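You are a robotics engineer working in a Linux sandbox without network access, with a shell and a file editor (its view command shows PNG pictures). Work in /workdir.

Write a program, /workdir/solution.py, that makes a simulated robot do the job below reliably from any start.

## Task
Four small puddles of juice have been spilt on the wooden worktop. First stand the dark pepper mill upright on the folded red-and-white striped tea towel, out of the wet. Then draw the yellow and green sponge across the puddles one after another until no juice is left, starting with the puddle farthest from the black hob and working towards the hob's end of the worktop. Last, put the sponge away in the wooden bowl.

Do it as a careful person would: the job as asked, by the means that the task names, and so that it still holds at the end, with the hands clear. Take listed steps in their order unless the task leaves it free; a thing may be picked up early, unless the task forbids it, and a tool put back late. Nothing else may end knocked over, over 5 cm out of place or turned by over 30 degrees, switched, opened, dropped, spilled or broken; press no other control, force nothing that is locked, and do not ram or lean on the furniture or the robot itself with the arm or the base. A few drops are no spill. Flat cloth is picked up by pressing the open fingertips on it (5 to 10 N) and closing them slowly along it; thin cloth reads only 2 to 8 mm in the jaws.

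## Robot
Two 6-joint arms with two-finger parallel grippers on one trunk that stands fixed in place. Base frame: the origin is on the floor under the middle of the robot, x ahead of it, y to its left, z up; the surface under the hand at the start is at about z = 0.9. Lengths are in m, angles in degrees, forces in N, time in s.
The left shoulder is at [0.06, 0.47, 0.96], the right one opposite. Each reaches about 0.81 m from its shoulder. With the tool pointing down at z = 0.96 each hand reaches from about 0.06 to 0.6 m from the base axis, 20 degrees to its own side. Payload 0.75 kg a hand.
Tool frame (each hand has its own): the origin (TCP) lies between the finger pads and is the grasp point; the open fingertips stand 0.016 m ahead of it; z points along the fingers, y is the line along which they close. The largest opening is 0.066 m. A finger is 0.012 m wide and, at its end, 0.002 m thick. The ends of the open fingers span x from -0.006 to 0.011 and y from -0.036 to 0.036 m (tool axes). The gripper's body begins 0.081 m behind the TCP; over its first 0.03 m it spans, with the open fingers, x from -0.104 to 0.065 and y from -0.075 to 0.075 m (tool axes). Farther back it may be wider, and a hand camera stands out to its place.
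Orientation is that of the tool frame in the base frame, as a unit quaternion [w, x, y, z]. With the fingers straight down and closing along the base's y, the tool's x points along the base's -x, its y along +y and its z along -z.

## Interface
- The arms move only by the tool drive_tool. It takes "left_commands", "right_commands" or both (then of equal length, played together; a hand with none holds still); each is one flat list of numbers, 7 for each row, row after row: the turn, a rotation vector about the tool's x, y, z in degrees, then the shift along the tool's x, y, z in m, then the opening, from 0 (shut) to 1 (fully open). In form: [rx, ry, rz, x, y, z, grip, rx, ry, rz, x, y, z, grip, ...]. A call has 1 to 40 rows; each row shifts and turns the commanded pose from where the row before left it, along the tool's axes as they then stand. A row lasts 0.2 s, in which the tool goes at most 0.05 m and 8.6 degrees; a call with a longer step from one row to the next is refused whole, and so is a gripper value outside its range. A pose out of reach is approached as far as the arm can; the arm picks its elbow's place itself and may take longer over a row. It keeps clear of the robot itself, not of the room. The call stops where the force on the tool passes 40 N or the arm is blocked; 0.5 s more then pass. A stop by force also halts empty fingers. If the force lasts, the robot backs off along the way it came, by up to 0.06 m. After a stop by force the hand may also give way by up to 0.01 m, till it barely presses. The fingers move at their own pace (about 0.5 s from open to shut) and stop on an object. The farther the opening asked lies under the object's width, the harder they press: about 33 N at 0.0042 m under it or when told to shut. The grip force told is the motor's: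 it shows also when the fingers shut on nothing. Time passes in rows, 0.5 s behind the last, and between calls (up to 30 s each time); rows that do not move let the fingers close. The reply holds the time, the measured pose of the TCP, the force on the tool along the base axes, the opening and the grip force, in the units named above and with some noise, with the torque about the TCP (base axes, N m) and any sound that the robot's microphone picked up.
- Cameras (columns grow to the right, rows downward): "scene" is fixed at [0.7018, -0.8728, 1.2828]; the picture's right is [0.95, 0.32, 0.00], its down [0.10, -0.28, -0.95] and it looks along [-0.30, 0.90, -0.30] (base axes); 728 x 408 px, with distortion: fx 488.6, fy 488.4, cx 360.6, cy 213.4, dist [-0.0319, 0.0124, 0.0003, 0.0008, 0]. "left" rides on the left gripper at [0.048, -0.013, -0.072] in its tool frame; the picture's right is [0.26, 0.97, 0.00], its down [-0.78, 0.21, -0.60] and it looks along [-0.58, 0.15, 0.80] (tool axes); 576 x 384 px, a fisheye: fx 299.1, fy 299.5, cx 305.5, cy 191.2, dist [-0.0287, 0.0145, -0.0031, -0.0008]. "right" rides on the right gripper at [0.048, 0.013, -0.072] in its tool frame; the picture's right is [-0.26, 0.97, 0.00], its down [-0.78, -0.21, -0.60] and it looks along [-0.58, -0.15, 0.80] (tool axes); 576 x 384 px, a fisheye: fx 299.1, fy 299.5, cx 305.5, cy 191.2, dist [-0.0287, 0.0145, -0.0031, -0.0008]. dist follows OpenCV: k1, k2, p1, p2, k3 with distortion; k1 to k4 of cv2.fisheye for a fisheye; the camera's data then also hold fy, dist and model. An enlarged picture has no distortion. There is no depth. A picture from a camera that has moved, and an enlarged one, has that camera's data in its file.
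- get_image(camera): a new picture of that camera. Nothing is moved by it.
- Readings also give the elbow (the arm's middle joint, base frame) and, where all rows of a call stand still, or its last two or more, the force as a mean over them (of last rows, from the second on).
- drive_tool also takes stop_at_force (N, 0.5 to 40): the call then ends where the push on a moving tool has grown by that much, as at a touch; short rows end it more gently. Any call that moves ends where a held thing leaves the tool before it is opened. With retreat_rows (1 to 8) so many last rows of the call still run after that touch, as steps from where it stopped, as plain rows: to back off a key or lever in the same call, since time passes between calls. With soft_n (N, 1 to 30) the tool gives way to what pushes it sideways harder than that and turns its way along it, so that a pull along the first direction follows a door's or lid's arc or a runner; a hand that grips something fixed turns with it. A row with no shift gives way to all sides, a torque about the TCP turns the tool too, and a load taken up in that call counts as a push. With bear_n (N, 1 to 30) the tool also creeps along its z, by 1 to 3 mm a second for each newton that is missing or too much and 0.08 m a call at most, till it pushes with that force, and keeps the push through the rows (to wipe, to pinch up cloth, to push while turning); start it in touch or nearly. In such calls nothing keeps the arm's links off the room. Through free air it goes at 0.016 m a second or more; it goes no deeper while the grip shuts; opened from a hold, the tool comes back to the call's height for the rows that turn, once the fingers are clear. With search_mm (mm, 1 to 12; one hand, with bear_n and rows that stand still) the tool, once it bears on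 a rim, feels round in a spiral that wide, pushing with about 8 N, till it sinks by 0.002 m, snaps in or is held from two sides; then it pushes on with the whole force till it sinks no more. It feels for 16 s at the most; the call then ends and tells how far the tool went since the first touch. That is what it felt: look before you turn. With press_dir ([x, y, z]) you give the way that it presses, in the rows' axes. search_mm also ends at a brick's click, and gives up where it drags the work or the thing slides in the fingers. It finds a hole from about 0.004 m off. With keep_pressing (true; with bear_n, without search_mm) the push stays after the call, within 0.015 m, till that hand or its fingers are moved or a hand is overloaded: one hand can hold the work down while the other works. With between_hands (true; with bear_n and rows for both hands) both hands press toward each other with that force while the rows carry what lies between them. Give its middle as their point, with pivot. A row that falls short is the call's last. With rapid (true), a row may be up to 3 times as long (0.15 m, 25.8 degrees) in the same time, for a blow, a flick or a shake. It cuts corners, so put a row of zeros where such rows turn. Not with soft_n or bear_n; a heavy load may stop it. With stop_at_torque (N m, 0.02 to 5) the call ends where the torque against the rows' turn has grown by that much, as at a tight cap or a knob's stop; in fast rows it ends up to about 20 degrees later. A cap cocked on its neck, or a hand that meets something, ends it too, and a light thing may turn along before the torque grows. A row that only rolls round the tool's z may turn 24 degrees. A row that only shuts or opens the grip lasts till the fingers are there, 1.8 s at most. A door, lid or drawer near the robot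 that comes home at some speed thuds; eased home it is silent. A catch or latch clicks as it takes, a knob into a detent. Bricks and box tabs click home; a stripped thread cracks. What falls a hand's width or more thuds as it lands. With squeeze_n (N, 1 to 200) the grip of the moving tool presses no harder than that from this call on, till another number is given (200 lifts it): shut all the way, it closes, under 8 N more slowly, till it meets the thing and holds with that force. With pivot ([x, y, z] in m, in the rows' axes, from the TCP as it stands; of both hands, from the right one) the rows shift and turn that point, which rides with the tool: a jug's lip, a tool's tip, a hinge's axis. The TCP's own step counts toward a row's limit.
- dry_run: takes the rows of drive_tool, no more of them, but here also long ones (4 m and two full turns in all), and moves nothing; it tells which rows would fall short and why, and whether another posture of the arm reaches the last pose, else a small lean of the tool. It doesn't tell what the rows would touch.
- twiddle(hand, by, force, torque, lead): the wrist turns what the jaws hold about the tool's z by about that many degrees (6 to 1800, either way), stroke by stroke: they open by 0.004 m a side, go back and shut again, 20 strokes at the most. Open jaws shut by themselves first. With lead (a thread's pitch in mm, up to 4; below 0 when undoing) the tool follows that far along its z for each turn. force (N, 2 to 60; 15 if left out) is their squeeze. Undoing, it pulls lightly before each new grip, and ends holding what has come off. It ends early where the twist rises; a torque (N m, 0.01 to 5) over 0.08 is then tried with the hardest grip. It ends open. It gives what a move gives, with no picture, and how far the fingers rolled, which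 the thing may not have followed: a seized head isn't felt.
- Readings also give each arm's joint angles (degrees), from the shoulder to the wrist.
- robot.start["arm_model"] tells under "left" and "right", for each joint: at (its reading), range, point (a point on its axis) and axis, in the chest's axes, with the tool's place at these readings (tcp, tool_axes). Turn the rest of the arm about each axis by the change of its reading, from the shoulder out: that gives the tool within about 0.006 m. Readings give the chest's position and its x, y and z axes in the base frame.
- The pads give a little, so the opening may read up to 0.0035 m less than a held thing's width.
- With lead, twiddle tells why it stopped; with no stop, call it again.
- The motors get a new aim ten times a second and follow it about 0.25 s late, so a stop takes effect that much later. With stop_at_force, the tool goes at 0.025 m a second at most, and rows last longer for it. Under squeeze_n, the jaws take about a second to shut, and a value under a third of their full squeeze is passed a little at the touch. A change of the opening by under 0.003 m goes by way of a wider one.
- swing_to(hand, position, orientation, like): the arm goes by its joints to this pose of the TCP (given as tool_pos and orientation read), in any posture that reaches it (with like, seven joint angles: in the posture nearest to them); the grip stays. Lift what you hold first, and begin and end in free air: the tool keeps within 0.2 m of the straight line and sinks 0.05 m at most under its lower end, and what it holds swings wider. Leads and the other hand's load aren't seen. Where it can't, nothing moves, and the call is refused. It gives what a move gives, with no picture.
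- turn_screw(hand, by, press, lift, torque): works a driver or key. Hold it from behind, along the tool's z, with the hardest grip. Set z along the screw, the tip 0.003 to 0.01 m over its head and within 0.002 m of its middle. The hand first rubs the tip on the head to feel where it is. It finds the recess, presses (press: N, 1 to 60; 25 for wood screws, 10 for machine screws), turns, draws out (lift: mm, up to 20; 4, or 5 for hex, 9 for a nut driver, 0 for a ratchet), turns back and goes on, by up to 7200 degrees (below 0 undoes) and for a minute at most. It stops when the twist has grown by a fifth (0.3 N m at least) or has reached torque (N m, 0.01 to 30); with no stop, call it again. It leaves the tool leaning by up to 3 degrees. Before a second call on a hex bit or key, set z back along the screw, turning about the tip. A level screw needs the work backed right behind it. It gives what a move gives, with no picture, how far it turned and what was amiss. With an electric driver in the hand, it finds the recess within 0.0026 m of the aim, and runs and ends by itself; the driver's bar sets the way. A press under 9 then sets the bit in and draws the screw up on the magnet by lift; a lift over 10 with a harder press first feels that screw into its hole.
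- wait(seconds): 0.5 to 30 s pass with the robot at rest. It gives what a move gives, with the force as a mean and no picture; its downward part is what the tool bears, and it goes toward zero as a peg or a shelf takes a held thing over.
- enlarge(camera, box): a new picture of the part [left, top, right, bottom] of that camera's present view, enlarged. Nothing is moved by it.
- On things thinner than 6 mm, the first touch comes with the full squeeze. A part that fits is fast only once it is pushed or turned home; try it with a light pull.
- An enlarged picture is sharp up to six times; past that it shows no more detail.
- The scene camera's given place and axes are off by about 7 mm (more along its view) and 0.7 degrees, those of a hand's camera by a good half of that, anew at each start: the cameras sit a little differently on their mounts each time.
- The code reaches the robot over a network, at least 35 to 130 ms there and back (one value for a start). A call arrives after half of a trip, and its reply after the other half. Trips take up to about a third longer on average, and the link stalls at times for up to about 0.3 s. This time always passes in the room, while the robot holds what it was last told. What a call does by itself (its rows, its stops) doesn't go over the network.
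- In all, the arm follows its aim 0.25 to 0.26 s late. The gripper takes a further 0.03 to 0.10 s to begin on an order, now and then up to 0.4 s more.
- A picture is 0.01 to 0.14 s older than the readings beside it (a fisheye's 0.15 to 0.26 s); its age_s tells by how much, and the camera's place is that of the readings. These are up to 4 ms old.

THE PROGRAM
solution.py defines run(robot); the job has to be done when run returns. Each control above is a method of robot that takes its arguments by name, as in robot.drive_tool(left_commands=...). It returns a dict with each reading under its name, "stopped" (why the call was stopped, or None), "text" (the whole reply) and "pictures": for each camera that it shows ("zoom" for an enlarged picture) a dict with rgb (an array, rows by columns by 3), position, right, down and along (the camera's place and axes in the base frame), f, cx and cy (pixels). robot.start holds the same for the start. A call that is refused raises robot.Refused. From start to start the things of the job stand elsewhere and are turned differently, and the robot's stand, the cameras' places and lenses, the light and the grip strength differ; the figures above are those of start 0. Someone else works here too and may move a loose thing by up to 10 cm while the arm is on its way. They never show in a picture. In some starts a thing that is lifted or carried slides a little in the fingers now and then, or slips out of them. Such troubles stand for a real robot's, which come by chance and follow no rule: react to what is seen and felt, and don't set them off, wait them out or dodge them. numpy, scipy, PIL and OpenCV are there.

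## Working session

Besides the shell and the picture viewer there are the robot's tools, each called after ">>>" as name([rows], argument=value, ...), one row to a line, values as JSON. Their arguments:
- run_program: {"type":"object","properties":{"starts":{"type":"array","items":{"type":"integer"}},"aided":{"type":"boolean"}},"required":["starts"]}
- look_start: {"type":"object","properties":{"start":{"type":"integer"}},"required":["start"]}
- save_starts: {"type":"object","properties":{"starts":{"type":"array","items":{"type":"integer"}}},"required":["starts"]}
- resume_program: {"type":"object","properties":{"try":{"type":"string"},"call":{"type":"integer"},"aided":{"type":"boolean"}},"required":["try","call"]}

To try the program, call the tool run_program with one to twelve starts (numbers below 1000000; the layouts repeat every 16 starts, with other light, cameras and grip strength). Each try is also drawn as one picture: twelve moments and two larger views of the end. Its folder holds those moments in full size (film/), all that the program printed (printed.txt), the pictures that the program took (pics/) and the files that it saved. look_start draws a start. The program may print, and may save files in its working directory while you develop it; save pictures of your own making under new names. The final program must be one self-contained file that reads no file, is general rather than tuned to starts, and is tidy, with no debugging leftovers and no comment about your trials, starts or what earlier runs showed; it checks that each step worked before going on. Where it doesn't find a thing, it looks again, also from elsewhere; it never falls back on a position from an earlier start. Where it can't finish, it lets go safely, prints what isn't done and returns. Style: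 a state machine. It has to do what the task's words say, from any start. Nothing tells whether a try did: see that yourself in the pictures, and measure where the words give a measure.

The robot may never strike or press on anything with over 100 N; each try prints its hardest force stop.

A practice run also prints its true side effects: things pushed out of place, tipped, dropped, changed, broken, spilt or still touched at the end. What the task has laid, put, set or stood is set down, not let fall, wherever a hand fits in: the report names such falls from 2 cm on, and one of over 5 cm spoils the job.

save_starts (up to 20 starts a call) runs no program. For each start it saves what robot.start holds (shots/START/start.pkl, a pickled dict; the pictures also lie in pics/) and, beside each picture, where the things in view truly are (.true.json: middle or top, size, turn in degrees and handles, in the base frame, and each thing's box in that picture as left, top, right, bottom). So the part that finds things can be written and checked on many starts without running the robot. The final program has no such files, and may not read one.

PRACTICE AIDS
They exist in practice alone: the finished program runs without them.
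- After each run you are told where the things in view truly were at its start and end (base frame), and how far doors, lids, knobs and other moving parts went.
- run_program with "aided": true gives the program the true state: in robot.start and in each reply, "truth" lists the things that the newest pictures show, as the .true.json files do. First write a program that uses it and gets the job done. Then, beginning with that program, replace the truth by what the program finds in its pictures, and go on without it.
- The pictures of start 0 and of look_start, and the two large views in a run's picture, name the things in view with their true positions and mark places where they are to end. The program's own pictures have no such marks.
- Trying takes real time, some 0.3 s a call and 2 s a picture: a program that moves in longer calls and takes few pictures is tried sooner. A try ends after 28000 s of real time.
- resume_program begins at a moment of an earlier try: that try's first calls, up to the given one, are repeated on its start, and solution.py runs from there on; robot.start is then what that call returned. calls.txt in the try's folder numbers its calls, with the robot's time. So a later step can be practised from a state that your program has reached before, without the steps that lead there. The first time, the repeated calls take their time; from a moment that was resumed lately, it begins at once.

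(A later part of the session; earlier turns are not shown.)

```bash
cd /workdir; cat src/60_job.py
```

```text
# ---------------------------------------------------------------- the job

class Job:
    """The state machine. Each state does one step, checks it and returns the next state."""

    SURVEY = [((0.26, 0.52, 1.17), 0, 8), ((0.30, 0.37, 1.16), 0, 3), ((0.38, 0.22, 1.13), -15, 12),
              ((0.38, 0.05, 1.08), -25, 24), ((0.33, -0.03, 1.08), -70, 35)]    # for the left hand
    PUDDLES = 4
    STROKES = 5         # over one puddle
    RETRIES = 7         # after one and the same setback
    PATIENCE = 24       # visits to one state

    def __init__(self, robot):
        self.robot = robot
        self.arms = self.left, self.right = Arm(robot, "left"), Arm(robot, "right")
        self.worktop = Worktop()
        self.scene_fix = None       # from the scene camera's given pose to its true one
        self.things = {}            # the last sighting of each, by name
        self.puddles = None         # those still to wipe, in their order
        self.remnant = None         # what a stroke has left of the first
        self.strokes = 0            # over it so far
        self.shoves = 0             # since the sponge was last gripped
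        self.juice_stayed = False
        self.plan = None
        self.mill_done = self.sponge_done = False
        self.visits, self.setbacks = Counter(), Counter()

    def run(self):
        state = self.choose
        while state:
            self.visits[state] += state != self.choose
            if self.visits[state] > self.PATIENCE or max(self.setbacks.values(), default=0) > self.RETRIES:
                state = self.give_up
            dbg("==", state.__name__)
            try:
                state = state()
            except (Setback, self.robot.Refused) as setback:
                if str(setback) not in self.setbacks:
                    print(f"{state.__name__}: {setback}")
                dbg("SETBACK", setback)
                self.setbacks[str(setback)] += 1
                state = None if state == self.give_up else self.recover
        self.report()

    def report(self):
        undone = [text for done, text in ((self.mill_done, "the pepper mill is not on the towel"),
                                          (self.puddles == [] and not self.juice_stayed, "not all juice is wiped up"),
                                          (self.sponge_done, "the sponge is not in the bowl")) if not done]
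        print("Not done: " + "; ".join(undone) + "." if undone else "Done.")

    # -- seeing

    def thing(self, shape):
        return self.things[shape.name]

    def obstacles(self, *but):
        skipped = [shape.name for shape in (*but, self.left.held, self.right.held) if shape]
        return [thing for name, thing in self.things.items() if name not in skipped]

    def level_at(self, point):
        return TOP + TOWEL.height * (self.thing(TOWEL).beside(point) < 0)

    def without_arms(self, view, arms):
        for arm in arms:
            points, radii = arm.body(arm.pose)
            view.hide(points, radii + 0.014)
        return view

    def hand_view(self, arm):
        return self.without_arms(arm.look(self.worktop), [other for other in self.arms if other is not arm])

    def scene_view(self):
        view = View(self.robot.get_image(camera="scene")["pictures"]["scene"])
        view.pose = self.scene_fix @ view.given
        return self.without_arms(view, self.arms)

    def close_up(self, camera, view, point, radius):
        """An enlarged picture of the worktop about a point, without the things in front of it."""
        zoom = View(self.robot.enlarge(camera=camera, box=view.box(point, radius))["pictures"]["zoom"])
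        zoom.pose = view.pose @ view.given.inverse() @ zoom.given
        for thing in self.obstacles() + [arm.carried() for arm in self.arms if arm.held]:
            zoom.cover(thing.envelope(0.006))
        return zoom

    def sight(self, shape, views, reach=0.16):
        """Find a thing near where it was last seen. Returns how far off it is, or None."""
        last = self.thing(shape)

        def search(form):
            found = find(form, views, last.p, reach, last.p[2])
            if found and shape is not TOWEL and self.level_at(found.p) != found.p[2]:
                found = find(form, views, found.p, 0.06, self.level_at(found.p))
            return found

        found = search(shape)
        if shape is SPONGE and not (found and found.quality > 0.6):
            for other in filter(None, map(search, TUMBLED_SPONGES)):
                if other.quality > (found.quality + 0.25 * (found.shape is SPONGE) if found else 0.45):
                    found = other
        if not found:
            return None
        twist = wrapped(found.yaw - last.yaw, 180)
        self.things[shape.name] = found._replace(yaw=last.yaw + twist)
        return span(found.p, last.p) + abs(twist) / 1000 * (shape is SPONGE)

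    def look_for(self, shape, *arms):
        """Find a thing afresh with these hands and the scene camera, if need be from other sides."""
        views = []
        for swing, reach in ((0, 0.16), (20, 0.25), (-20, 0.5)):
            for arm in arms:
                self.travel(arm, vantage(arm, self.thing(shape).p, swing * arm.side))
                views.append(self.hand_view(arm))
            shift = self.sight(shape, views + [self.scene_view()], reach)
            if shift is not None:
                return shift
        raise Setback(f"the {shape.name} is not to be seen")

    def seen_in_place(self, arm, shape, tolerance):
        """Look from where the hand is. Returns whether the thing still is where the plan has it."""
        shift = self.sight(shape, [self.hand_view(arm)])
        if shift is None or shift > tolerance:
            self.back_off(arm)
        if shift is None:
            self.look_for(shape, arm)
        return shift is not None and shift <= tolerance

    def mill_has_slid(self):
        hold = mill_slide(self.left.snap(), self.left.pose, self.left.hold)
        self.left.hold = hold or self.left.hold
        return hold is not None

    # -- moving

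    def travel(self, arm, pose, speed=0.16):
        if max(np.divide(arm.true(arm.aim).apart(pose), (0.002, 1))) > 1:
            arm.move(*arm.route(pose, self.obstacles()), speed=speed, pause=2)

    def survey_pose(self, arm, index, shift=0.0):
        (x, y, z), heading, tilt = self.SURVEY[index]
        return Pose.aimed((x + shift, arm.side * y, z + shift), arm.side * heading, tilt)

    def park(self, arm):
        self.travel(arm, self.survey_pose(arm, 0), 0.2)

    def back_off(self, arm):
        """Draw the empty hand out along its fingers from what is between or under them."""
        pose = arm.true(arm.aim)
        if pose.p[2] < TOP + 0.13:
            arm.move(pose.shifted(-0.075 * pose.R[:, 2]), speed=0.06)

    def leave_sponge(self, release):
        """Open the jaws here, rise just clear and sway. The sponge has to stay put; else they work it loose."""
        arm = self.right
        bed = release.drawn_back(0, -SPONGE_SAG)
        low, clear = bed.drawn_back(0, 0.007), bed.drawn_back(0, 0.031)

        def swayed(side):
            arm.move(clear.shifted(0.004 * UP + 0.01 * side * bed.R[:, 1]), speed=0.04, pause=3)
            return arm.snap()

        arm.move(release, speed=0.04, pause=1)
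        if arm.held:
            self.things[SPONGE.name] = arm.carried()._replace(p=at_height(arm.carried().p, TOP))
        dbg("before", peek(self, arm, "sponge"))
        arm.let_go()
        dbg("after", peek(self, arm, "sponge"))
        for twist in (6, -6, 10, -10, 14, -14):
            arm.move(clear, speed=0.04)
            views = [swayed(1)]
            for side in (-1, 1):
                views.append(swayed(side))
                if sponge_stayed(views[-2:], bed.p):
                    return
            dbg("loosen", peek(self, arm, "sponge"))
            arm.move(clear, low, Pose.aimed(bed.p + 0.002 * UP, bed.heading + twist, bed.tilt), low, speed=0.04)
        sponge = self.thing(SPONGE)
        arm.take(sponge._replace(p=at_height(sponge.p, arm.pose.p[2] - SPONGE_GRIP_HEIGHT)), SPONGE_SQUEEZE, 0.01)
        raise Setback("the sponge sticks in the open fingers")

    def lay_sponge_back(self):
        """Lay the sponge down where it was taken from."""
        self.travel(self.right, self.plan.drawn_back(0.005, 0.03), 0.1)
        self.leave_sponge(self.plan.drawn_back(0, SPONGE_SAG))
        self.back_off(self.right)

    def at_bowl(self):
        """Whether the sponge is held over the bowl, or was last there."""
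        sponge = self.right.carried() if self.right.held else self.thing(SPONGE)
        return self.thing(BOWL).beside(sponge.p) < -0.04

    def wiping_reach(self):
        return max([span(puddle.mean(0), self.right.chain.shoulder) + 0.025 for puddle in self.puddles], default=0.6)

    # -- states

    def choose(self):
        if self.puddles is None:
            return self.survey
        if not self.mill_done:
            return self.carry_mill if self.left.held else self.approach_mill
        if self.sponge_done:
            return self.inspect
        if self.puddles:
            return self.wipe if self.right.held else self.approach_sponge
        if self.at_bowl():
            return self.release_sponge if self.right.held else self.check_sponge
        return self.carry_sponge if self.right.held else self.approach_sponge

    def survey(self):
        """Look over the worktop with both hands, calibrate them on its grain and find everything."""
        shift = (0.0, -0.03, 0.02)[(self.visits[self.survey] - 1) % 3]
        for arm in self.arms:
            self.park(arm)
        scene, views = View(self.robot.get_image(camera="scene")["pictures"]["scene"]), {}
        for arm in self.arms:
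            views[arm] = []
            for index in range(len(self.SURVEY)):
                arm.move(self.survey_pose(arm, index, shift), pause=2)
                views[arm].append(arm.snap())
            self.park(arm)
        self.worktop = Worktop()
        if not calibrate(self.arms, self.worktop, views, [scene]):
            raise Setback("the pictures of the worktop do not fit together")
        self.scene_fix = scene.pose @ scene.given.inverse()
        views = views[self.left] + views[self.right]
        for shape in (MILL, TOWEL, SPONGE, BOWL):
            found = find(shape, views + [scene])
            if not found:
                raise Setback(f"the {shape.name} is not to be seen")
            self.things[shape.name] = found
        puddles, hob = find_puddles(views, self.obstacles())[:self.PUDDLES], find_hob(views)
        if len(puddles) < self.PUDDLES or hob is None:
            raise Setback("the puddles or the hob are not to be seen")
        self.puddles = sorted(puddles, key=lambda puddle: -span(puddle.mean(0), hob))
        return self.choose

    def approach_mill(self):
        self.park(self.right)
        self.plan = plan_mill_grip(self.left, self.thing(MILL), self.obstacles(MILL))
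        self.travel(self.left, self.left.eased(self.plan.drawn_back(0.125, 0.085)))
        return self.grip_mill if self.seen_in_place(self.left, MILL, 0.015) else self.approach_mill

    def grip_mill(self):
        arm = self.left

        def grip():
            return Pose(at_height(self.thing(MILL).p, self.plan.p[2]), self.plan.R)

        arm.move(grip().drawn_back(0.062, 0.025), speed=0.08, pause=2)
        if not self.seen_in_place(arm, MILL, 0.009 + 0.001 * self.visits[self.grip_mill]):
            return self.approach_mill
        arm.move(grip().drawn_back(0.042, 0.012), speed=0.05)
        arm.settle(grip().drawn_back(0.042, 0.012))
        arm.move(grip(), speed=0.04, pause=1)
        dbg("at", (arm.pose.p - grip().p) * 1000)
        if not arm.take(self.thing(MILL), 200, 0.15) or arm.gap < 0.05:
            arm.let_go()
            raise Setback("the grip missed the pepper mill")
        dbg(peek(self, arm, "pepper mill"))
        return self.carry_mill

    def carry_mill(self):
        """Take the mill upright over the towel in short steps, and set out afresh if it slides in the fingers."""
        arm = self.left
        self.plan = plan_mill_place(arm, self.thing(TOWEL), self.obstacles(TOWEL))
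        foot, last = arm.pose @ arm.hold, self.plan.drawn_back(0, 0.024)
        first = Pose(at_height(foot.p, last.p[2]), foot.R)
        for share in np.linspace(0, 1, int(span(first.p, last.p) / 0.025) + 2):
            arm.move(arm.holding(first.toward(last, share)), speed=0.06)
            if self.mill_has_slid():
                return self.carry_mill
        moved = self.look_for(TOWEL, self.right) > 0.02
        return self.carry_mill if self.mill_has_slid() or moved else self.place_mill

    def place_mill(self):
        arm = self.left
        if not arm.set_down(arm.holding(self.plan)):
            raise Setback("the pepper mill did not touch down")
        dbg(peek(self, arm, "pepper mill"))
        self.things[MILL.name] = Sighting(MILL, self.plan.p, 0.0)
        arm.let_go()
        arm.move(arm.true(arm.aim).drawn_back(0.05, 0.025), speed=0.05)
        arm.move(arm.eased(Pose.aimed(arm.pose.drawn_back(0.02, 0.1).p, arm.pose.heading, 25)), pause=2)
        return self.check_mill

    def check_mill(self):
        views = [self.hand_view(self.left), self.hand_view(self.right), self.scene_view()]
        self.sight(TOWEL, views)
        if self.sight(MILL, views) is None:
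            self.look_for(MILL, *self.arms)
        self.mill_done = self.thing(TOWEL).beside(self.thing(MILL).p) < -0.04
        return self.choose

    def approach_sponge(self):
        """Plan a grip, or a shove if the sponge lies badly for one, and look at it from near by."""
        sponge, things = self.thing(SPONGE), self.obstacles(SPONGE)
        risk, first = plan_sponge_grip(self.right, sponge, things, self.wiping_reach())
        arm, last = self.right, None
        if risk > min(0.9 + 0.08 * self.shoves, WORST_RISK):
            juice = [puddle.mean(0) for puddle in self.puddles]
            shove = plan_shove(self.arms, self.right, sponge, things, juice, self.wiping_reach())
            if not shove and risk > WORST_RISK:
                self.look_for(SPONGE, *self.arms)
                raise Setback("the sponge is out of reach")
            arm, first, last = shove or (arm, first, last)
        dbg("plan", risk, arm.name, first.p, first.heading, first.tilt, last and (last.p.round(3), last.heading))
        self.plan = arm, sponge.pose.inverse() @ first, last
        self.park(self.left if arm is self.right else self.right)
        self.travel(arm, arm.eased(Pose.aimed(at_height(first.drawn_back(0.08, 0).p, TOP + 0.135),
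                                              first.heading, min(first.tilt, 38))))
        if not self.seen_in_place(arm, SPONGE, 0.012):
            return self.approach_sponge
        return self.shove_sponge if last else self.grip_sponge

    def shove_sponge(self):
        arm, hold, last = self.plan
        arm.move((self.thing(SPONGE).pose @ hold).drawn_back(0.045, 0.04), speed=0.08, pause=2)
        if not self.seen_in_place(arm, SPONGE, 0.012):
            return self.approach_sponge
        first = self.thing(SPONGE).pose @ hold
        deeper = -0.0015 * min(self.shoves, 2) * UP
        self.shoves += 1
        arm.set_grip(SHOVING_GAP)
        arm.move(first.drawn_back(0, 0.018), first.shifted(deeper), last.shifted(deeper), last.drawn_back(0, 0.02),
                 speed=0.05)
        foot = last @ hold.inverse()
        self.things[SPONGE.name] = Sighting(SPONGE, at_height(foot.p, TOP), heading_of(foot.R[:, 0]))
        arm.let_go()
        arm.move(arm.eased(Pose.aimed(last.drawn_back(0.08, 0.09).p, last.heading, 38)), pause=2)
        if self.sight(SPONGE, [self.hand_view(arm)]) is None:
            self.look_for(SPONGE, arm)
        return self.approach_sponge

    def grip_sponge(self):
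        arm, hold, _ = self.plan
        arm.move((self.thing(SPONGE).pose @ hold).drawn_back(0.045, 0.05), speed=0.08, pause=2)
        if not self.seen_in_place(arm, SPONGE, 0.01):
            return self.approach_sponge
        way = plan_straddle(arm, self.thing(SPONGE).pose @ hold, self.thing(SPONGE), self.obstacles(SPONGE))
        grip = self.plan = way[-1]
        lags = []
        for pose in way:
            arm.move(pose, speed=0.03)
            lags.append(arm.pose.p[2] - pose.p[2])
        dbg("at", (lags[-1] - lags[1]) * 1000)
        if lags[-1] > lags[1] + min(0.003 + 0.0002 * self.visits[self.grip_sponge], 0.0045):
            self.leave_sponge(grip.drawn_back(0, SPONGE_SAG))
            raise Setback("a finger caught on the sponge's edge")
        if not arm.take(self.thing(SPONGE)._replace(p=(grip @ hold.inverse()).p), SPONGE_SQUEEZE, 0.01):
            raise Setback("the grip missed the sponge")
        gap = arm.gap
        arm.move(grip.drawn_back(0.005, 0.02), speed=0.04)
        dbg(peek(self, arm, "sponge"))
        self.shoves = 0
        return self.choose if arm.gap > gap - 0.008 else self.regrip_sponge

    def wipe(self):
        """Draw the sponge to and fro across the first puddle, then take it out of the way."""
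        arm = self.right
        juice = self.puddles[0] if self.remnant is None else self.remnant
        start, end = plan_stroke(arm, juice, self.puddles[1:], self.obstacles())
        press = -(0.007 if self.strokes % 2 else 0.004) * UP
        self.travel(arm, start.drawn_back(0.005, 0.022), 0.1)
        arm.move(start.shifted(press), end.shifted(press), speed=0.05)
        dbg("pressed", (arm.pose.p - end.p) * 1000, peek(self, arm, "sponge"))
        arm.move(start.shifted(press), start.drawn_back(0.005, 0.025), speed=0.05)
        self.strokes += 1
        self.travel(arm, plan_withdrawal(arm, self.puddles[0], self.obstacles()), 0.1)
        return self.check_puddle

    def check_puddle(self):
        puddle, remains = self.puddles[0], []
        middle = puddle.mean(0)
        for swing in (-8, 10, -20):
            self.travel(self.left, vantage(self.left, middle, swing, 0.23, 0.55))
            views = {"left": self.hand_view(self.left), "scene": self.scene_view()}
            remains = [juice_left(self.close_up(name, view, middle, 0.09), puddle) for name, view in views.items()]
            dbg("left", [None if part is None else len(part) for part in remains])
            remains = [part for part in remains if part is not None]
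            if remains:
                break
        self.remnant = max(remains, key=len, default=puddle)
        dry = len(self.remnant) <= 15 * (self.strokes - 1)
        if not dry and self.strokes < self.STROKES:
            return self.wipe if self.strokes % 2 else self.regrip_sponge
        self.juice_stayed |= not dry
        self.puddles, self.remnant, self.strokes = self.puddles[1:], None, 0
        return self.choose

    def regrip_sponge(self):
        self.lay_sponge_back()
        return self.approach_sponge

    def carry_sponge(self):
        """Wait in front of the bowl till it is seen to stay where it is, then lift the sponge over its rim."""
        arm = self.right
        self.look_for(BOWL, self.left)
        self.travel(arm, plan_release(arm, self.thing(BOWL)).drawn_back(0.15, 0), 0.1)
        if self.look_for(BOWL, self.left) > 0.012:
            return self.carry_sponge
        release = plan_release(arm, self.thing(BOWL))
        above = Pose(at_height(release.p, TOP + BOWL.height + 0.062), release.R)
        arm.move(above.drawn_back(0.14, 0), above, speed=0.08)
        return self.release_sponge

    def release_sponge(self):
        release = plan_release(self.right, self.thing(BOWL))
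        dbg("release", release.p, release.heading, release.tilt, self.right.hold.inverse().tilt)
        self.leave_sponge(release)
        self.right.move(release.drawn_back(0.02, 0.06), speed=0.06)
        return self.check_sponge

    def check_sponge(self):
        """With the right hand away, the left one or the scene camera has to see the sponge's colours in the bowl."""
        self.park(self.right)
        self.look_for(FILLED_BOWL, self.left)
        bowl = self.thing(BOWL)
        grid = plane(bowl.p, 0.07, 0.002, TOP + 0.055)
        counts = [np.sum((view.sample(green_or_yellow(view), grid) > 0.5) & (bowl.beside(grid) < -0.005))
                  for view in (self.hand_view(self.left), self.scene_view())]
        dbg("green", "/".join(str(count * 4 // 100) for count in counts))
        self.sponge_done = max(counts) * 0.002 ** 2 > 0.3 * SPONGE.size[0] * SPONGE.size[1]
        if not self.sponge_done:
            self.look_for(SPONGE, *self.arms)
        return self.choose

    def inspect(self):
        """See that the pepper mill still stands on the towel."""
        self.travel(self.left, vantage(self.left, self.thing(MILL).p, -20))
        self.check_mill()
        return self.finish if self.mill_done else self.choose

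    def finish(self):
        for arm in self.arms:
            self.park(arm)

    def recover(self):
        """Free the hands that hold nothing, and find out where a lost thing has got to."""
        for arm in self.arms:
            if not (arm.held and arm.gripping):
                lost = arm.held
                if lost:
                    foot = (arm.pose @ arm.hold).p
                    self.things[lost.name] = self.thing(lost)._replace(p=at_height(foot, TOP))
                arm.let_go()
                self.back_off(arm)
                if lost and arm is self.right and not self.puddles:
                    return self.check_sponge
                if lost:
                    self.look_for(lost, arm)
        return self.choose

    def give_up(self):
        """Put down what is held and take the hands away."""
        with suppress(Setback):
            if self.right.held and not self.at_bowl():
                self.lay_sponge_back()
        with suppress(Setback):
            if self.left.held:
                mill = self.left.carried()
                self.left.set_down(self.left.holding(mill._replace(p=at_height(mill.p, self.level_at(mill.p))).pose))
        for arm in self.arms:
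            with suppress(Setback):
                arm.let_go()
                self.back_off(arm)
                self.park(arm)


def run(robot):
    Job(robot).run()
```

```bash
cd /workdir; cat src/00_head.py src/55_plan.py; cat w/dev_tail.py
```

```text
"""Stand the pepper mill on the tea towel, wipe up the juice and put the sponge in the bowl."""
from collections import Counter
from contextlib import suppress
from functools import cached_property
from itertools import combinations, product
from typing import Callable, NamedTuple

import cv2
import numpy as np
from scipy.ndimage import binary_fill_holes
from scipy.optimize import least_squares
from scipy.spatial import KDTree
from scipy.spatial.transform import Rotation

UP = np.array([0.0, 0.0, 1.0])
TOP = 0.9                                       # height of the worktop
WORK_CENTRE, WORK_REACH = (0.5, 0.0), (0.35, 0.66)  # the part of it that the arms can get at

ROW_TIME, OPENING = 0.2, 0.066


# ---------------------------------------------------------------- choosing poses

MILL_GRIP_HEIGHT = 0.063    # on the jar, under the head that turns
SPONGE_GRIP_HEIGHT = 0.031
SPONGE_SAG = 0.011          # aimed this high over its bed, the held sponge just about rests on it
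SPONGE_SQUEEZE = 9          # N, which does not wring it out
PRESSING_HEIGHT = 0.044     # the fingertips dent the sponge's top
SHOVING_GAP = 0.042
WORST_RISK = 1.15           # of a pose that is still tried


def cheapest(options):
    return min(options, key=lambda option: option[0])


def bearing(arm, point):
    return heading_of(point - arm.chain.shoulder)


def vantage(arm, target, swing=0.0, distance=0.3, farthest=0.42):
    """A high pose on the arm's own side from which its camera sees the target between the fingers."""
    out = np.clip(span(target, arm.chain.shoulder) - distance, 0.24, farthest)
    point = at_height(arm.chain.shoulder + out * level(bearing(arm, target) + swing), TOP + 0.25)
    point[0] = max(point[0], 0.22)
    tilt = np.degrees(np.arctan2(span(point, target) + 0.07, 0.3)) - 26
    return arm.eased(Pose.aimed(point, heading_of(target - point), np.clip(tilt, 0, 35)))


def plan_mill_grip(arm, mill, things):
    def option(swing, tilt):
        heading = bearing(arm, mill.p) + swing
        pose = Pose.aimed(mill.p + MILL_GRIP_HEIGHT * UP - 0.001 * level(heading), heading, tilt)
        return max(arm.risk(pose, things), 0.6) + abs(swing) / 200 + tilt / 100, pose

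    return cheapest(option(swing, tilt) for swing in range(-20, 21, 10) for tilt in (42, 48, 54))[1]


def plan_mill_place(arm, towel, things):
    """The pose of the held mill's foot on the towel."""
    def option(swing):
        foot = Sighting(MILL, towel.p + TOWEL.height * UP, bearing(arm, towel.p) + swing).pose
        return max(arm.risk(arm.holding(foot), things), 0.6) + abs(swing) / 200, foot

    return cheapest(option(swing) for swing in range(-60, 61, 10))[1]


def sponge_grips(arm, sponge, wiping_reach):
    """Cost and pose of each way to hold the sponge across its width, given how far it has to be put out.

    It all but fills the open jaws; gripped well behind its middle, its own weight tips it out of them.
    """
    radial = bearing(arm, sponge.p)
    along = radial + wrapped(sponge.yaw - radial, 180)
    for tilt, offset in product((38, 46, 54), (0.015, 0.022)):
        pose = Pose.aimed(sponge.p + SPONGE_GRIP_HEIGHT * UP - offset * level(along), along, tilt)
        outmost = at_height(arm.chain.shoulder + (wiping_reach - offset - 0.032) * level(0), pose.p[2])
        wiping = (arm.chain.stretch(Pose.aimed(outmost, 0, tilt)) - 0.53) / 0.058
        yield max(wiping, 0.3) + tilt / 100 + 8 * offset, pose


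def plan_sponge_grip(arm, sponge, things, wiping_reach):
    """The risk of the best grip, and its pose."""
    def option(cost, pose):
        risk = arm.risk(pose, things)
        return cost + max(risk, 0.5), risk, pose

    return cheapest(option(*grip) for grip in sponge_grips(arm, sponge, wiping_reach))[1:]


def plan_straddle(arm, grip, sponge, things):
    """The way down to a grip on the sponge, which is all but as wide as the open jaws.

    The hand rolls so that one fingertip gets down beside the sponge first, at its middle if the arm reaches.
    That one pushes the sponge along while the hand rolls back, which leaves all the play to the other.
    """
    entry = grip.drawn_back(-0.009, 0)
    if arm.strain(entry) > 0.9:
        entry = grip

    def option(side):
        tip, across = Pose(np.array([0.011, -side * OPENING / 2, 0.016]), np.eye(3)), side * grip.R[:, 1]
        way = [Pose(at_height((entry @ tip).p + nudge * across, sponge.p[2] + sponge.shape.height + height),
                    turn(np.radians(side * roll) * level(grip.heading)) @ grip.R) @ tip.inverse()
               for nudge, height, roll in ((-0.004, 0.01, 13), (-0.004, -0.005, 13),
                                           (0.004, -0.006, 11), (0.0098, -0.007, 0))]
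        way.append(grip.shifted(0.008 * across))
        return max(0.8 - 0.1 * side, *(arm.risk(pose, things) for pose in way)), way

    return cheapest(option(side) for side in (1, -1))[1]


def plan_shove(arms, wiper, sponge, things, juice, wiping_reach):
    """How to drag and twist the sponge by its top to where the wiper can grip it: arm, first and last pose."""
    def room(point):
        return np.array([thing.beside(point) for thing in things] + [span(point, spot) - 0.03 for spot in juice])

    goals, least = [], np.minimum(0.065, room(sponge.p) - 0.002)
    for shift in plane((0, 0), 0.09, 0.03, 0.0).reshape(-1, 3):
        if all(np.all(room(sponge.p + share * shift) > least) for share in np.linspace(0.25, 1, 4)):
            for swing in (-20, 0, 20):
                twist = wrapped(bearing(wiper, sponge.p + shift) + swing - sponge.yaw, 180)
                for part in (twist, twist / 2):
                    goal = sponge._replace(p=sponge.p + shift, yaw=sponge.yaw + part)
                    risk = wiper.risk(cheapest(sponge_grips(wiper, goal, wiping_reach))[1], things)
                    if np.linalg.norm(shift) > 0.01 or abs(part) > 10:
                        goals.append((max(risk, 0.5) + 3 * np.linalg.norm(shift) + abs(part) / 500, goal))
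    options = []
    for arm, swing, tilt, offset in product(arms, range(-40, 41, 10), (50, 57, 64), (0.008, 0.018)):
        heading = bearing(arm, sponge.p) + swing
        first = Pose.aimed(sponge.p + PRESSING_HEIGHT * UP - offset * level(heading), heading, tilt)
        first_risk = arm.risk(first, things)
        if first_risk < 1:
            hold = sponge.pose.inverse() @ first
            edge = sponge.beside(first.place([(0.008, y * SHOVING_GAP, 0.016) for y in (-0.5, 0.5)])).max()
            own = 70 * max(edge + 0.016, 0) + 5 * offset + tilt / 500 + 0.3 * (arm is not wiper)
            for cost, goal in sorted(goals, key=lambda entry: entry[0])[:40]:
                last = goal.pose @ hold
                risk = max(first_risk, *(arm.risk(first.toward(last, share), things) for share in (0.5, 1)))
                if risk < 1:
                    options.append((cost + own + 0.6 * max(risk, 0.5), arm, first, last))
    return cheapest(options)[1:] if options else None


def plan_stroke(arm, juice, later, things):
    """The ends of a sideways stroke that covers this juice and spares the later puddles."""
    middle = at_height(juice.mean(0), TOP)
    later = np.concatenate([juice[:0], *later])
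    tool = arm.hold.inverse()

    def end(foot, heading, side):
        """The farthest place to one side that the sponge may go to."""
        for run in (0.055, 0.04, 0.025, 0.01, -0.005):
            sponge = Sighting(SPONGE, foot + side * run * level(heading + 90), heading)
            pose = sponge.pose @ tool
            risk = arm.risk(pose, things)
            spared = sponge.beside(later).min(initial=1.0) > 0.004
            if spared and risk < max(1.0, arm.strain(pose) + 1e-6) and risk < WORST_RISK:
                break
        return run, risk + 0.5 * (not spared), pose

    def option(swing, back):
        heading = bearing(arm, middle) + swing
        foot = middle - back * level(heading)
        margin = SPONGE.size[0] / 2 - np.abs((juice - foot) @ level(heading)).max()
        (run_a, risk_a, a), (run_b, risk_b, b) = end(foot, heading, 1), end(foot, heading, -1)
        cost = (max(risk_a, risk_b, 0.5) + 40 * max(0.016 - margin, 0) - 4 * (run_a + run_b)
                + 20 * max(0.06 - run_a - run_b, 0) + abs(heading - arm.pose.heading) / 300)
        return (cost, a, b) if run_a >= run_b else (cost, b, a)

    return cheapest(option(swing, back) for swing in range(-50, 51, 10) for back in (0, 0.006, 0.012, 0.018))[1:]


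def plan_withdrawal(arm, puddle, things):
    """Where to hold the sponge so that the other hand has a clear view of a puddle."""
    tool = arm.hold.inverse()

    def option(direction, swing):
        foot = puddle.mean(0) + 0.14 * level(direction) + 0.03 * UP
        pose = Sighting(SPONGE, foot, bearing(arm, foot) + swing).pose @ tool
        return (max(arm.risk(pose, things), 0.6) + abs(direction + 120) / 200
                + abs(pose.heading - arm.pose.heading) / 100), pose

    return cheapest(option(direction, swing) for direction in range(-135, 46, 15) for swing in range(-40, 41, 10))[1]


def plan_release(arm, bowl):
    """The pose that lays the sponge on its bed in the bowl, with room under the open hand."""
    wall = np.linspace((0.055, 0.015), (0.073, 0.06), 12)
    held_tilt = arm.hold.inverse().tilt

    def option(swing, steeper):
        pose = Pose.aimed(bowl.p, bearing(arm, bowl.p) + swing, held_tilt - steeper)
        middle = (pose @ arm.hold).place(SPONGE.height / 2 * UP)
        pose = pose.shifted(bowl.p + (0.037 + SPONGE_SAG) * UP - middle)
        hand = pose.place(arm.HAND) - bowl.p
        room = KDTree(wall).query(np.c_[np.hypot(hand[:, 0], hand[:, 1]), hand[:, 2]])[0].min()
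        return max(arm.strain(pose), 0.6, (0.021 - room) / 0.011) + steeper / 60 + abs(swing) / 300, pose

    return cheapest(option(swing, steeper) for swing in range(-40, 41, 20) for steeper in range(0, 29, 4))[1]



# ---- development harness
import pickle as _pickle, time as _time, traceback as _tb
_LOG = []
_NOTES = []
def dbg(*a):
    _NOTES.append(f"[{sum(1 for _ in _LOG)}] " + " ".join(str(np.round(x, 4)) if isinstance(x, (np.ndarray, float)) else str(x) for x in a))
def _pack(r):
    r = dict(r)
    r["pictures"] = {k: dict(v, rgb=cv2.imencode(".png", v["rgb"])[1]) for k, v in r.get("pictures", {}).items()}
    return r
class _Spy:
    def __init__(self, robot):
        self._r = robot; self.start = robot.start; self.Refused = robot.Refused; self.truth = None
    def __getattr__(self, name):
        def call(**k):
            r = getattr(self._r, name)(**k)
            _LOG.append((name, k, _pack(r)))
            if r.get("truth"): self.truth = {t["name"]: t for t in r["truth"]}
            if r.get("stopped"): dbg("STOPPED", r["stopped"])
            return r
        return call
_run = run
def run(robot):
    t = _time.process_time()
    try:
        _run(_Spy(robot))
    except Exception:
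        dbg(_tb.format_exc()); print("CRASH", _tb.format_exc()[-400:])
    dbg("cpu", _time.process_time() - t)
    _pickle.dump(dict(start=_pack(robot.start), log=_LOG), open("log.pkl", "wb"))
    open("notes.txt", "w").write("\n".join(_NOTES) + "\n")
def peek(job, arm, name):
    if not job.robot.start.get("truth"): return ""
    job.robot.get_image(camera=arm.name)
    t = (job.robot.truth or {}).get(name)
    return t and {k: v for k, v in t.items() if k not in ("box", "name", "size")}, arm.pose.p.round(4), arm.gap, arm.squeeze
```

```bash
cd /workdir; cat src/40_arm.py
```

```text
# ---------------------------------------------------------------- arms

class Setback(Exception):
    """A step did not work out."""


def wires(*lines):
    """Points along these lines in the tool's frame and along their mirror images in the other finger."""
    points = np.concatenate([np.linspace(a, b, 5) for line in lines for a, b in zip(line, line[1:])])
    return np.concatenate([points, points * [1, -1, 1]])


class Arm:
    """One arm, driven in true poses: its reading errors are calibrated and its friction is led."""

    TIPS = np.array([[0.0095, -0.0328, 0.016], [0.0095, 0.0328, 0.016]])  # corners the camera sees
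    HAND = wires([(0.011, 0.036, 0.016), (0.02, 0.06, -0.04), (0.025, 0.072, -0.081), (0.025, 0, -0.081)],
                 [(-0.006, 0.036, 0.016), (-0.025, 0.05, -0.06), (-0.025, 0.072, -0.081), (-0.025, 0, -0.081)],
                 [(0.025, 0.072, -0.081), (0.025, 0.072, -0.111), (0.03, 0.03, -0.12), (0.03, 0.03, -0.2)],
                 [(0.03, 0.01, -0.1), (0.065, 0.02, -0.095), (0.065, 0.02, -0.075)],
                 [(-0.025, 0.025, -0.11), (-0.13, 0.025, -0.09)])
    LINK_RADIUS = 0.03
    LONGEST = 0.596     # from shoulder to wrist
    ERROR_SPREAD = np.array([0.02, 0.006, 0.006, 0.06, 0.02, 0.015] + [0.005] * 3 + [0.007] * 3)

    def __init__(self, robot, name):
        self.robot, self.name = robot, name
        self.side = 1 if name == "left" else -1
        self.chain = Chain(robot.start["arm_model"][name], np.array(robot.start["chest position"]))
        self.note(robot.start)
        self.given_mount = self.reading.inverse() @ View(robot.start["pictures"][name]).given
        self.errors = np.zeros(12)      # joint offsets, then shift and turn of the camera on its mount
        self.drift = np.zeros(3)        # what the last picture showed beyond them
        self.samples = []               # (pose read, its posture, the camera's true pose)
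        self.tip_rays = self.fingers = None
        self.grip, self.load = 1.0, 0.0
        self.held = self.hold = None    # the shape in the fingers, and its pose in the tool's frame
        self.anchor()

    def note(self, reply):
        w, x, y, z = reply[self.name + "_orientation"]
        self.reading = Pose(np.array(reply[self.name + "_tool_pos"]), Rotation.from_quat([x, y, z, w]).as_matrix())
        self.gap = reply[self.name + "_finger_gap"]
        self.squeeze = reply[self.name + "_grasp_force"]
        self.joints = reply[self.name + "_joint angles"]

    def anchor(self):
        """Make the commanded pose a known one, since the rows of drive_tool only add to it."""
        for _ in range(4):
            self.aim, posture = self.reading, self.chain.posture(self.reading)
            self.lag = self.trailing(posture, self.aim, 0)
            self.command = self.chain.bent(self.aim, -self.lag, posture)
            x, y, z, w = Rotation.from_matrix(self.command.R).as_quat().tolist()
            try:
                reply = self.robot.swing_to(hand=self.name, position=self.command.p.tolist(),
                                            orientation=[w, x, y, z], like=self.joints)
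            except self.robot.Refused:
                dbg("anchor refused")
                return
            self.note(reply)
            if not reply["stopped"]:
                return

    # -- calibration

    def mount(self, errors):
        return Pose(self.given_mount.p + errors[6:9], turn(errors[9:]) @ self.given_mount.R)

    def true(self, reading):
        return self.chain.bent(reading, self.errors[:6]).shifted(self.drift)

    def as_read(self, pose):
        return self.chain.bent(pose.shifted(-self.drift), -self.errors[:6])

    @property
    def pose(self):
        return self.true(self.reading)

    def learn_fingers(self, views):
        """Find the open fingers, which stay dark in all pictures, and the corners of their tips."""
        light = blur(np.max([view.rgb.max(2) for view in views], 0), 0.6)
        self.fingers = grown(light < 0.55 * np.percentile(light, 90), 3)
        fine, rays = cv2.resize(light, None, fx=4, fy=4), []
        for tip in self.TIPS:
            u, v = views[0].lens(self.given_mount.local(tip)).astype(int)
            window = fine[4 * (v - 40):4 * (v + 45), 4 * (u - 45):4 * (u + 45)]
            rows, columns = np.nonzero(blobs(window < np.percentile(window, [4, 90]).mean(), 1)[0])
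            best = np.argmax(-0.6 * np.sign(tip[1]) * columns - rows)
            rays.append([u - 45.375 + columns[best] / 4, v - 40.375 + rows[best] / 4])
        self.tip_rays = views[0].lens, np.array(rays)

    def add_sample(self, view):
        reading = view.given @ self.given_mount.inverse()
        self.samples.append((reading, self.chain.posture(reading), view))

    def misfit(self, errors, placed=lambda pose: pose):
        """How badly these errors explain the cameras' true poses and the fingertips' pixels."""
        mount = self.mount(errors)
        lens, tips = self.tip_rays
        parts = [errors / self.ERROR_SPREAD, (lens(mount.local(self.TIPS)) - tips).ravel() / 1.2]
        for reading, posture, view in self.samples:
            model, seen = self.chain.bent(reading, errors[:6], posture) @ mount, placed(view.pose)
            parts += [(seen.p - model.p) / 0.001, turn_of(seen.R @ model.R.T) / 0.003]
        return np.concatenate(parts)

    def snap(self):
        """A picture from this hand, posed by the calibration."""
        view = View(self.robot.get_image(camera=self.name)["pictures"][self.name])
        view.pose = self.true(view.given @ self.given_mount.inverse()) @ self.mount(self.errors)
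        if self.fingers is not None:
            view.blind = self.fingers
        return view

    def look(self, worktop):
        """A picture from this hand, posed by the wood grain where it can be; that renews the calibration."""
        view = self.snap()
        if worktop.locate(view):
            self.add_sample(view)
            self.errors = least_squares(self.misfit, self.errors, loss="soft_l1", max_nfev=4).x
            model = self.chain.bent(self.samples[-1][0], self.errors[:6])
            self.drift = (view.pose @ self.mount(self.errors).inverse()).p - model.p
        return view

    # -- room to move

    def body(self, pose):
        """Balls that outline the arm and what it holds: their middles and radii."""
        shoulder, _, elbow, wrist = self.chain.posture(pose)[2][:4]
        links = np.concatenate([np.linspace(shoulder, elbow, 10), np.linspace(elbow, wrist, 10)])
        points = [links, pose.place(self.HAND)]
        if self.held:
            points.append((pose @ self.hold).place(stack((*self.held.size[:3], 0.0))))
        points = np.concatenate(points)
        return points, self.LINK_RADIUS * (np.arange(len(points)) < len(links))

    def strain(self, pose):
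        """0 in an easy posture, 1 at the edge of the reach or of a joint, or near a straight wrist."""
        stretch = self.chain.stretch(pose)
        roll, bend, twist = np.degrees(np.abs(self.chain.posture(pose)[0][3:]))
        return max(0.0, (stretch - 0.53) / 0.058, (0.25 - stretch) / 0.07,
                   (30 - bend) / 17, (bend - 105) / 15, (roll - 95) / 45, (twist - 120) / 40)

    def risk(self, pose, things):
        """The strain, or if that is worse the nearness to things: 1 at a finger's width."""
        points, radii = self.body(pose)
        room = min((thing.clearance(points) - radii).min() for thing in things) if things else 1.0
        return max(self.strain(pose), (0.022 - room) / 0.012)

    def eased(self, pose):
        """The pose, steepened and drawn in as far as an easy posture asks for."""
        inward = -level(heading_of(self.chain.wrist(pose) - self.chain.shoulder))
        options = [Pose.aimed(pose.p + back * inward, pose.heading, max(pose.tilt - steeper, 0))
                   for back, steeper in sorted(product(np.arange(0, 0.25, 0.015), range(0, 40, 6)),
                                               key=lambda change: change[0] + 0.003 * change[1])]
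        return next((option for option in options if self.strain(option) < 0.75), pose)

    def route(self, goal, things):
        """The lowest way to a pose that keeps clear of things and of awkward postures."""
        start = self.true(self.aim)
        allowed = max(1.0, self.risk(start, things), self.risk(goal, things))

        def raised(pose, z):
            return self.eased(Pose.aimed(at_height(pose.p, max(z, pose.p[2])), pose.heading, min(pose.tilt, 35)))

        def excess(way):
            return sum(max(0.0, self.risk(a.toward(b, share), things) - allowed - 0.05)
                       for a, b in zip([start] + way, way) for share in np.linspace(0, 1, 14))

        ways = [[goal]] + [[raised(start, z), raised(goal, z), goal] for z in (0.97, 1.01, 1.06, 1.11, 1.17)]
        return min(ways, key=excess)

    # -- motion

    def trailing(self, posture, pose, direction, share=1.0):
        """How far the joints rest from their commands (rad) after turning in these directions."""
        _, axes, pivots = posture
        out = np.cross(axes[1], UP)
        elbow, wrist, tool = (np.array([pivots[2], pivots[3], pose.p]) - pivots[0]) @ out
        weight = 0.5 * elbow + 0.5 * wrist + (0.3 + 2.0 * self.load) * tool
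        sag = np.array([0, 0.35 + 2.0 * weight, 0.54 + self.load, 0, self.load, 0])
        friction = np.array([0.2, 0.35 + 1.8 * weight, 0.6, 0.4, 0.35, 0.35])
        return np.radians(sag - direction * friction * share)

    def send(self, commands, **options):
        """Drive through commanded poses. Returns whether nothing stopped the arm."""
        rows, last = [], self.command
        for command in commands:
            distance, angle = last.apart(command)
            count = int(max(distance / 0.048, angle / 8.2)) + 1
            for part in [last.toward(command, (i + 1) / count) for i in range(count)]:
                step = last.inverse() @ part
                rows.append([*np.degrees(turn_of(step.R)).tolist(), *step.p.tolist(), float(self.grip)])
                last = part
        self.command = last
        for first in range(0, len(rows), 40):
            flat = [number for row in rows[first:first + 40] for number in row]
            reply = self.robot.drive_tool(**{self.name + "_commands": flat}, **options)
            self.note(reply)
            if reply["stopped"] or "out of reach" in reply["text"]:
                self.anchor()
                return False
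        return True

    def follow(self, path, pause=0, **options):
        """Drive through true poses, one a row, leading each joint by what it will trail."""
        angles, commands = self.chain.posture(self.aim)[0], []
        for pose in path:
            self.aim = self.chain.drawn_in(self.as_read(pose), self.LONGEST)
            posture = self.chain.posture(self.aim)
            step, angles = posture[0] - angles, posture[0]
            moving = np.clip(np.abs(step) / np.radians(0.12), 0, 1)
            self.lag += moving * (self.trailing(posture, self.aim, np.sign(step)) - self.lag)
            commands.append(self.chain.bent(self.aim, -self.lag, posture))
        return self.send(commands + commands[-1:] * pause, **options)

    def line(self, poses, speed):
        """Poses, one a row, on straight lines through these, easing into and out of each."""
        path, last = [], self.true(self.aim)
        for pose in poses:
            distance, angle = last.apart(pose)
            count = int(max(distance, angle * 0.004) / (speed * ROW_TIME)) + 2
            shares = np.arange(1, count + 1) / count
            path += [last.toward(pose, s - 0.09 * np.sin(2 * np.pi * s)) for s in shares]
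            last = pose
        return path

    def move(self, *poses, speed=0.12, pause=0):
        """Go through these poses. Friction alone can stop a stretched arm, so it is tried once more, slowly."""
        for pose in poses:
            for pace in (speed, speed / 2):
                arrived = self.follow(self.line([pose], pace), pause * (pose is poses[-1]))
                if self.held and not self.gripping:
                    raise Setback(f"the {self.held.name} slipped out of the fingers")
                if arrived:
                    break
            else:
                raise Setback(f"the {self.name} arm was stopped")

    def set_down(self, pose, deepest=0.024):
        """Sink in small steps from just above this pose till what is held stands. Returns whether it does."""
        offsets = []
        for depth in np.arange(-0.018, deepest, 0.003):
            self.move(pose.shifted(-depth * UP), speed=0.04)
            offsets.append(self.pose.p[2] - pose.p[2] + depth)
            dbg("down", depth, offsets[-1])
            if offsets[-1] > min(offsets) + 0.0045:
                return True
        return False

    def settle(self, pose, within=(0.003, 0.001, 0.003), rounds=6):
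        """In free air, correct the hand till it is this near the pose (along, across, up)."""
        frame = np.array([level(pose.heading), pose.R[:, 1], UP])
        for _ in range(rounds):
            if np.all(np.abs(frame @ (self.pose.p - pose.p)) <= within):
                return True
            self.aim = self.as_read(pose)
            posture, now = self.chain.posture(self.aim), self.chain.posture(self.reading)[0]
            short, self.lag = posture[0] - now, now - self.chain.posture(self.command)[0]
            edge = self.trailing(posture, self.aim, np.sign(short), 0.8)
            stuck = (np.abs(short) > np.radians(0.05)) & (short * (self.lag - edge) > 0)
            self.lag[stuck] = edge[stuck]
            self.send([self.chain.bent(self.aim, -self.lag, posture)] * 2)
        return bool(np.all(np.abs(frame @ (self.pose.p - pose.p)) <= within))

    def set_grip(self, opening, **options):
        self.grip = opening / OPENING
        for _ in range(4):
            if self.send([self.command], **options):
                break

    @property
    def gripping(self):
        return self.squeeze > 2.0 and self.gap > 0.01

    def take(self, thing, squeeze, load):
        """Close on a thing with this force. Returns whether it is held."""
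        self.set_grip(0.0, squeeze_n=squeeze)
        self.send([self.command] * 3)
        dbg("took", self.gap, self.squeeze)
        if self.gripping:
            askew = 0.0 if thing.shape.round else wrapped(thing.yaw - self.pose.heading, 180)
            thing = thing._replace(yaw=self.pose.heading + askew)
            self.held, self.hold, self.load = thing.shape, self.pose.inverse() @ thing.pose, load
        return self.gripping

    def carried(self):
        """Where the held thing is."""
        foot = self.pose @ self.hold
        return Sighting(self.held, foot.p, heading_of(foot.R[:, 0]))

    def holding(self, foot):
        """The tool's pose that gives the held thing this one."""
        return foot @ self.hold.inverse()

    def let_go(self):
        self.held, self.load = None, 0.0
        if self.grip < 1:
            self.set_grip(OPENING)


def calibrate(arms, worktop, views, others):
    """Fit both arms' errors to overlapping pictures, and lay those down as the worktop's map."""
    for arm in arms:
        arm.learn_fingers(views[arm])
        for view in views[arm]:
            view.blind = arm.fingers
    everything = [view for arm in arms for view in views[arm]] + others
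    joined = [view for view, support in zip(everything, worktop.join(everything)) if support >= 30]
    for arm in arms:
        arm.samples = []
        for view in views[arm]:
            if view in joined:
                arm.add_sample(view)
    if min(len(arm.samples) for arm in arms) < 3:
        return False

    def placing(x):
        """The joined pictures may still lie shifted, turned and scaled on the worktop as a whole."""
        middle, R = at_height(WORK_CENTRE, TOP), turn(x[2] * UP)
        return lambda pose: Pose(middle + [x[0], x[1], 0] + (1 + x[3]) * R @ (pose.p - middle), R @ pose.R)

    def misfit(x):
        return np.concatenate([arm.misfit(errors, placing(x)) for arm, errors in zip(arms, x[4:].reshape(-1, 12))])

    fit = least_squares(misfit, np.zeros(4 + 12 * len(arms)), loss="soft_l1", x_scale=0.01).x
    for arm, errors in zip(arms, fit[4:].reshape(-1, 12)):
        arm.errors = errors
    for view in joined:
        view.pose = placing(fit)(view.pose)
        worktop.add(view)
    return True
```

```bash
cd /workdir; ls runs/065_start512006 | head; head -c 1500 runs/065_start512006/calls.txt; echo; sed -n 75,125p runs/065_start512006/calls.txt | cut -c1-260; cat w/stick2.py; cat w/bst2.sh; cat w/ent.py
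```

```text
calls.txt
film
film.png
pics
printed.txt
solution.py
1 0.8 s swing_to
2 1.6 s swing_to
3 3.7 s drive_tool
4 7.8 s drive_tool
5 7.8 s get_image
6 9.2 s drive_tool
7 9.2 s get_image
8 11.8 s drive_tool
9 11.8 s get_image
10 14.6 s drive_tool
11 14.7 s get_image
12 17.4 s drive_tool
13 17.5 s get_image
14 20.3 s drive_tool
15 20.3 s get_image
16 25.4 s drive_tool
17 26.8 s drive_tool
18 26.8 s get_image
19 29.4 s drive_tool
20 29.4 s get_image
21 32.2 s drive_tool
22 32.2 s get_image
23 35.0 s drive_tool
24 35.1 s get_image
25 37.8 s drive_tool
26 37.9 s get_image
27 43.0 s drive_tool
28 55.7 s drive_tool
29 59.6 s drive_tool
30 59.7 s get_image
31 62.4 s drive_tool
32 62.4 s get_image
33 64.0 s drive_tool
34 66.2 s drive_tool
35 67.6 s drive_tool
36 68.8 s drive_tool
37 70.3 s drive_tool
38 70.4 s get_image
39 71.8 s drive_tool
40 71.8 s get_image
41 73.2 s drive_tool
42 73.2 s get_image
43 74.6 s drive_tool
44 74.7 s get_image
45 76.0 s drive_tool
46 76.1 s get_image
47 77.4 s drive_tool
48 77.5 s get_image
49 78.9 s drive_tool
50 78.9 s get_image
51 80.3 s drive_tool
52 80.3 s get_image
53 81.7 s drive_tool
54 81.8 s get_image
55 83.1 s drive_tool
56 83.2 s get_image
57 84.5 s drive_tool
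58 84.6 s get_image
59 86.0 s drive_tool
60 86.0 s get_image
61 87.4 s drive_tool
62 87.4 s get_image
63 88.8 s drive_tool
64 88.8 s get_image
65 93.7 s drive_tool
66 93.7 s get_image
67 94.1 s get_image
68 94.4 s get_image
69 95.4 s drive_tool
70 96.3 s drive_tool
71 97.3 s drive_tool
72 98.2 s drive_tool
73 99.3 s drive_tool
74 100.3 s drive_
75 101.2 s drive_tool
76 102.2 s drive_tool
77 103.1 s drive_tool
78 104.1 s drive_tool
79 106.1 s drive_tool
80 108.2 s drive_tool
81 108.3 s get_image
82 108.7 s get_image
83 109.1 s get_image
84 115.4 s drive_tool
85 119.2 s drive_tool
86 119.2 s get_image
87 121.7 s drive_tool
88 121.8 s get_image
89 123.1 s drive_tool
90 124.8 s drive_tool
91 126.0 s drive_tool
92 129.3 s drive_tool
93 130.5 s drive_tool
94 131.5 s drive_tool
95 133.6 s drive_tool
96 133.7 s get_image
97 139.2 s drive_tool
98 143.7 s drive_tool
99 143.8 s get_image
100 146.1 s drive_tool
101 146.1 s get_image
102 149.2 s drive_tool
103 150.6 s drive_tool
104 151.7 s drive_tool
105 154.1 s drive_tool
106 155.4 s drive_tool
107 156.8 s drive_tool
108 158.2 s drive_tool
109 159.9 s drive_tool
110 160.0 s get_image
111 161.9 s drive_tool
112 162.0 s get_image
113 164.2 s drive_tool
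114 165.9 s drive_tool
115 165.9 s get_image
116 168.5 s drive_tool
117 168.5 s get_image
118 171.6 s drive_tool
119 172.9 s drive_tool
120 174.1 s drive_tool
121 176.4 s drive_tool
122 177.8 s drive_tool
123 179.1 s drive_tool
124 180.5 s drive_tool
125 182.3 s drive_tool
CYCLES = 26
def params():
    return dict(tilt=int(_rng.choice([38, 46, 54])), offset=0.015, height=0.031, enter=float(_rng.choice([0, 0.004])),
                squeeze=9, above=0.011, press=0.004, exit="slow")
#!/bin/bash
cd /workdir; cat src/[0-9]*.py w/$1 w/stick_b.py w/dev_tail.py | sed 's/    _pickle.dump(dict(start.*/    pass/; s/_LOG.append((name, k, _pack(r)))/_LOG.append(0)/' > solution.py; python3 -m py_compile solution.py
import glob,json,sys,numpy as np
R=[dict(json.loads(l.split(None,2)[2]),f=f) for f in glob.glob(f'/workdir/runs/{sys.argv[1]}*/notes.txt') for l in open(f) if ' ENT {' in l]
for e in sorted({r['enter'] for r in R}):
    g=[r for r in R if r['enter']==e]
    print(e,'caught',sum(r['caught'] for r in g),len(g),[(t,sum(r['caught'] for r in g if r['tilt']==t),sum(r['tilt']==t for r in g)) for t in (38,46,54)],
      'twist',np.percentile([r['twist'] for r in g],[10,50,90,100]).round(1),'dragged',np.percentile([r['dragged'] for r in g],[0,10,50,90,100]).round(4))
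print([(r['f'].split('start')[1][:-10],r['enter'],r['tilt'],r['twist']) for r in R if r['caught']])
```

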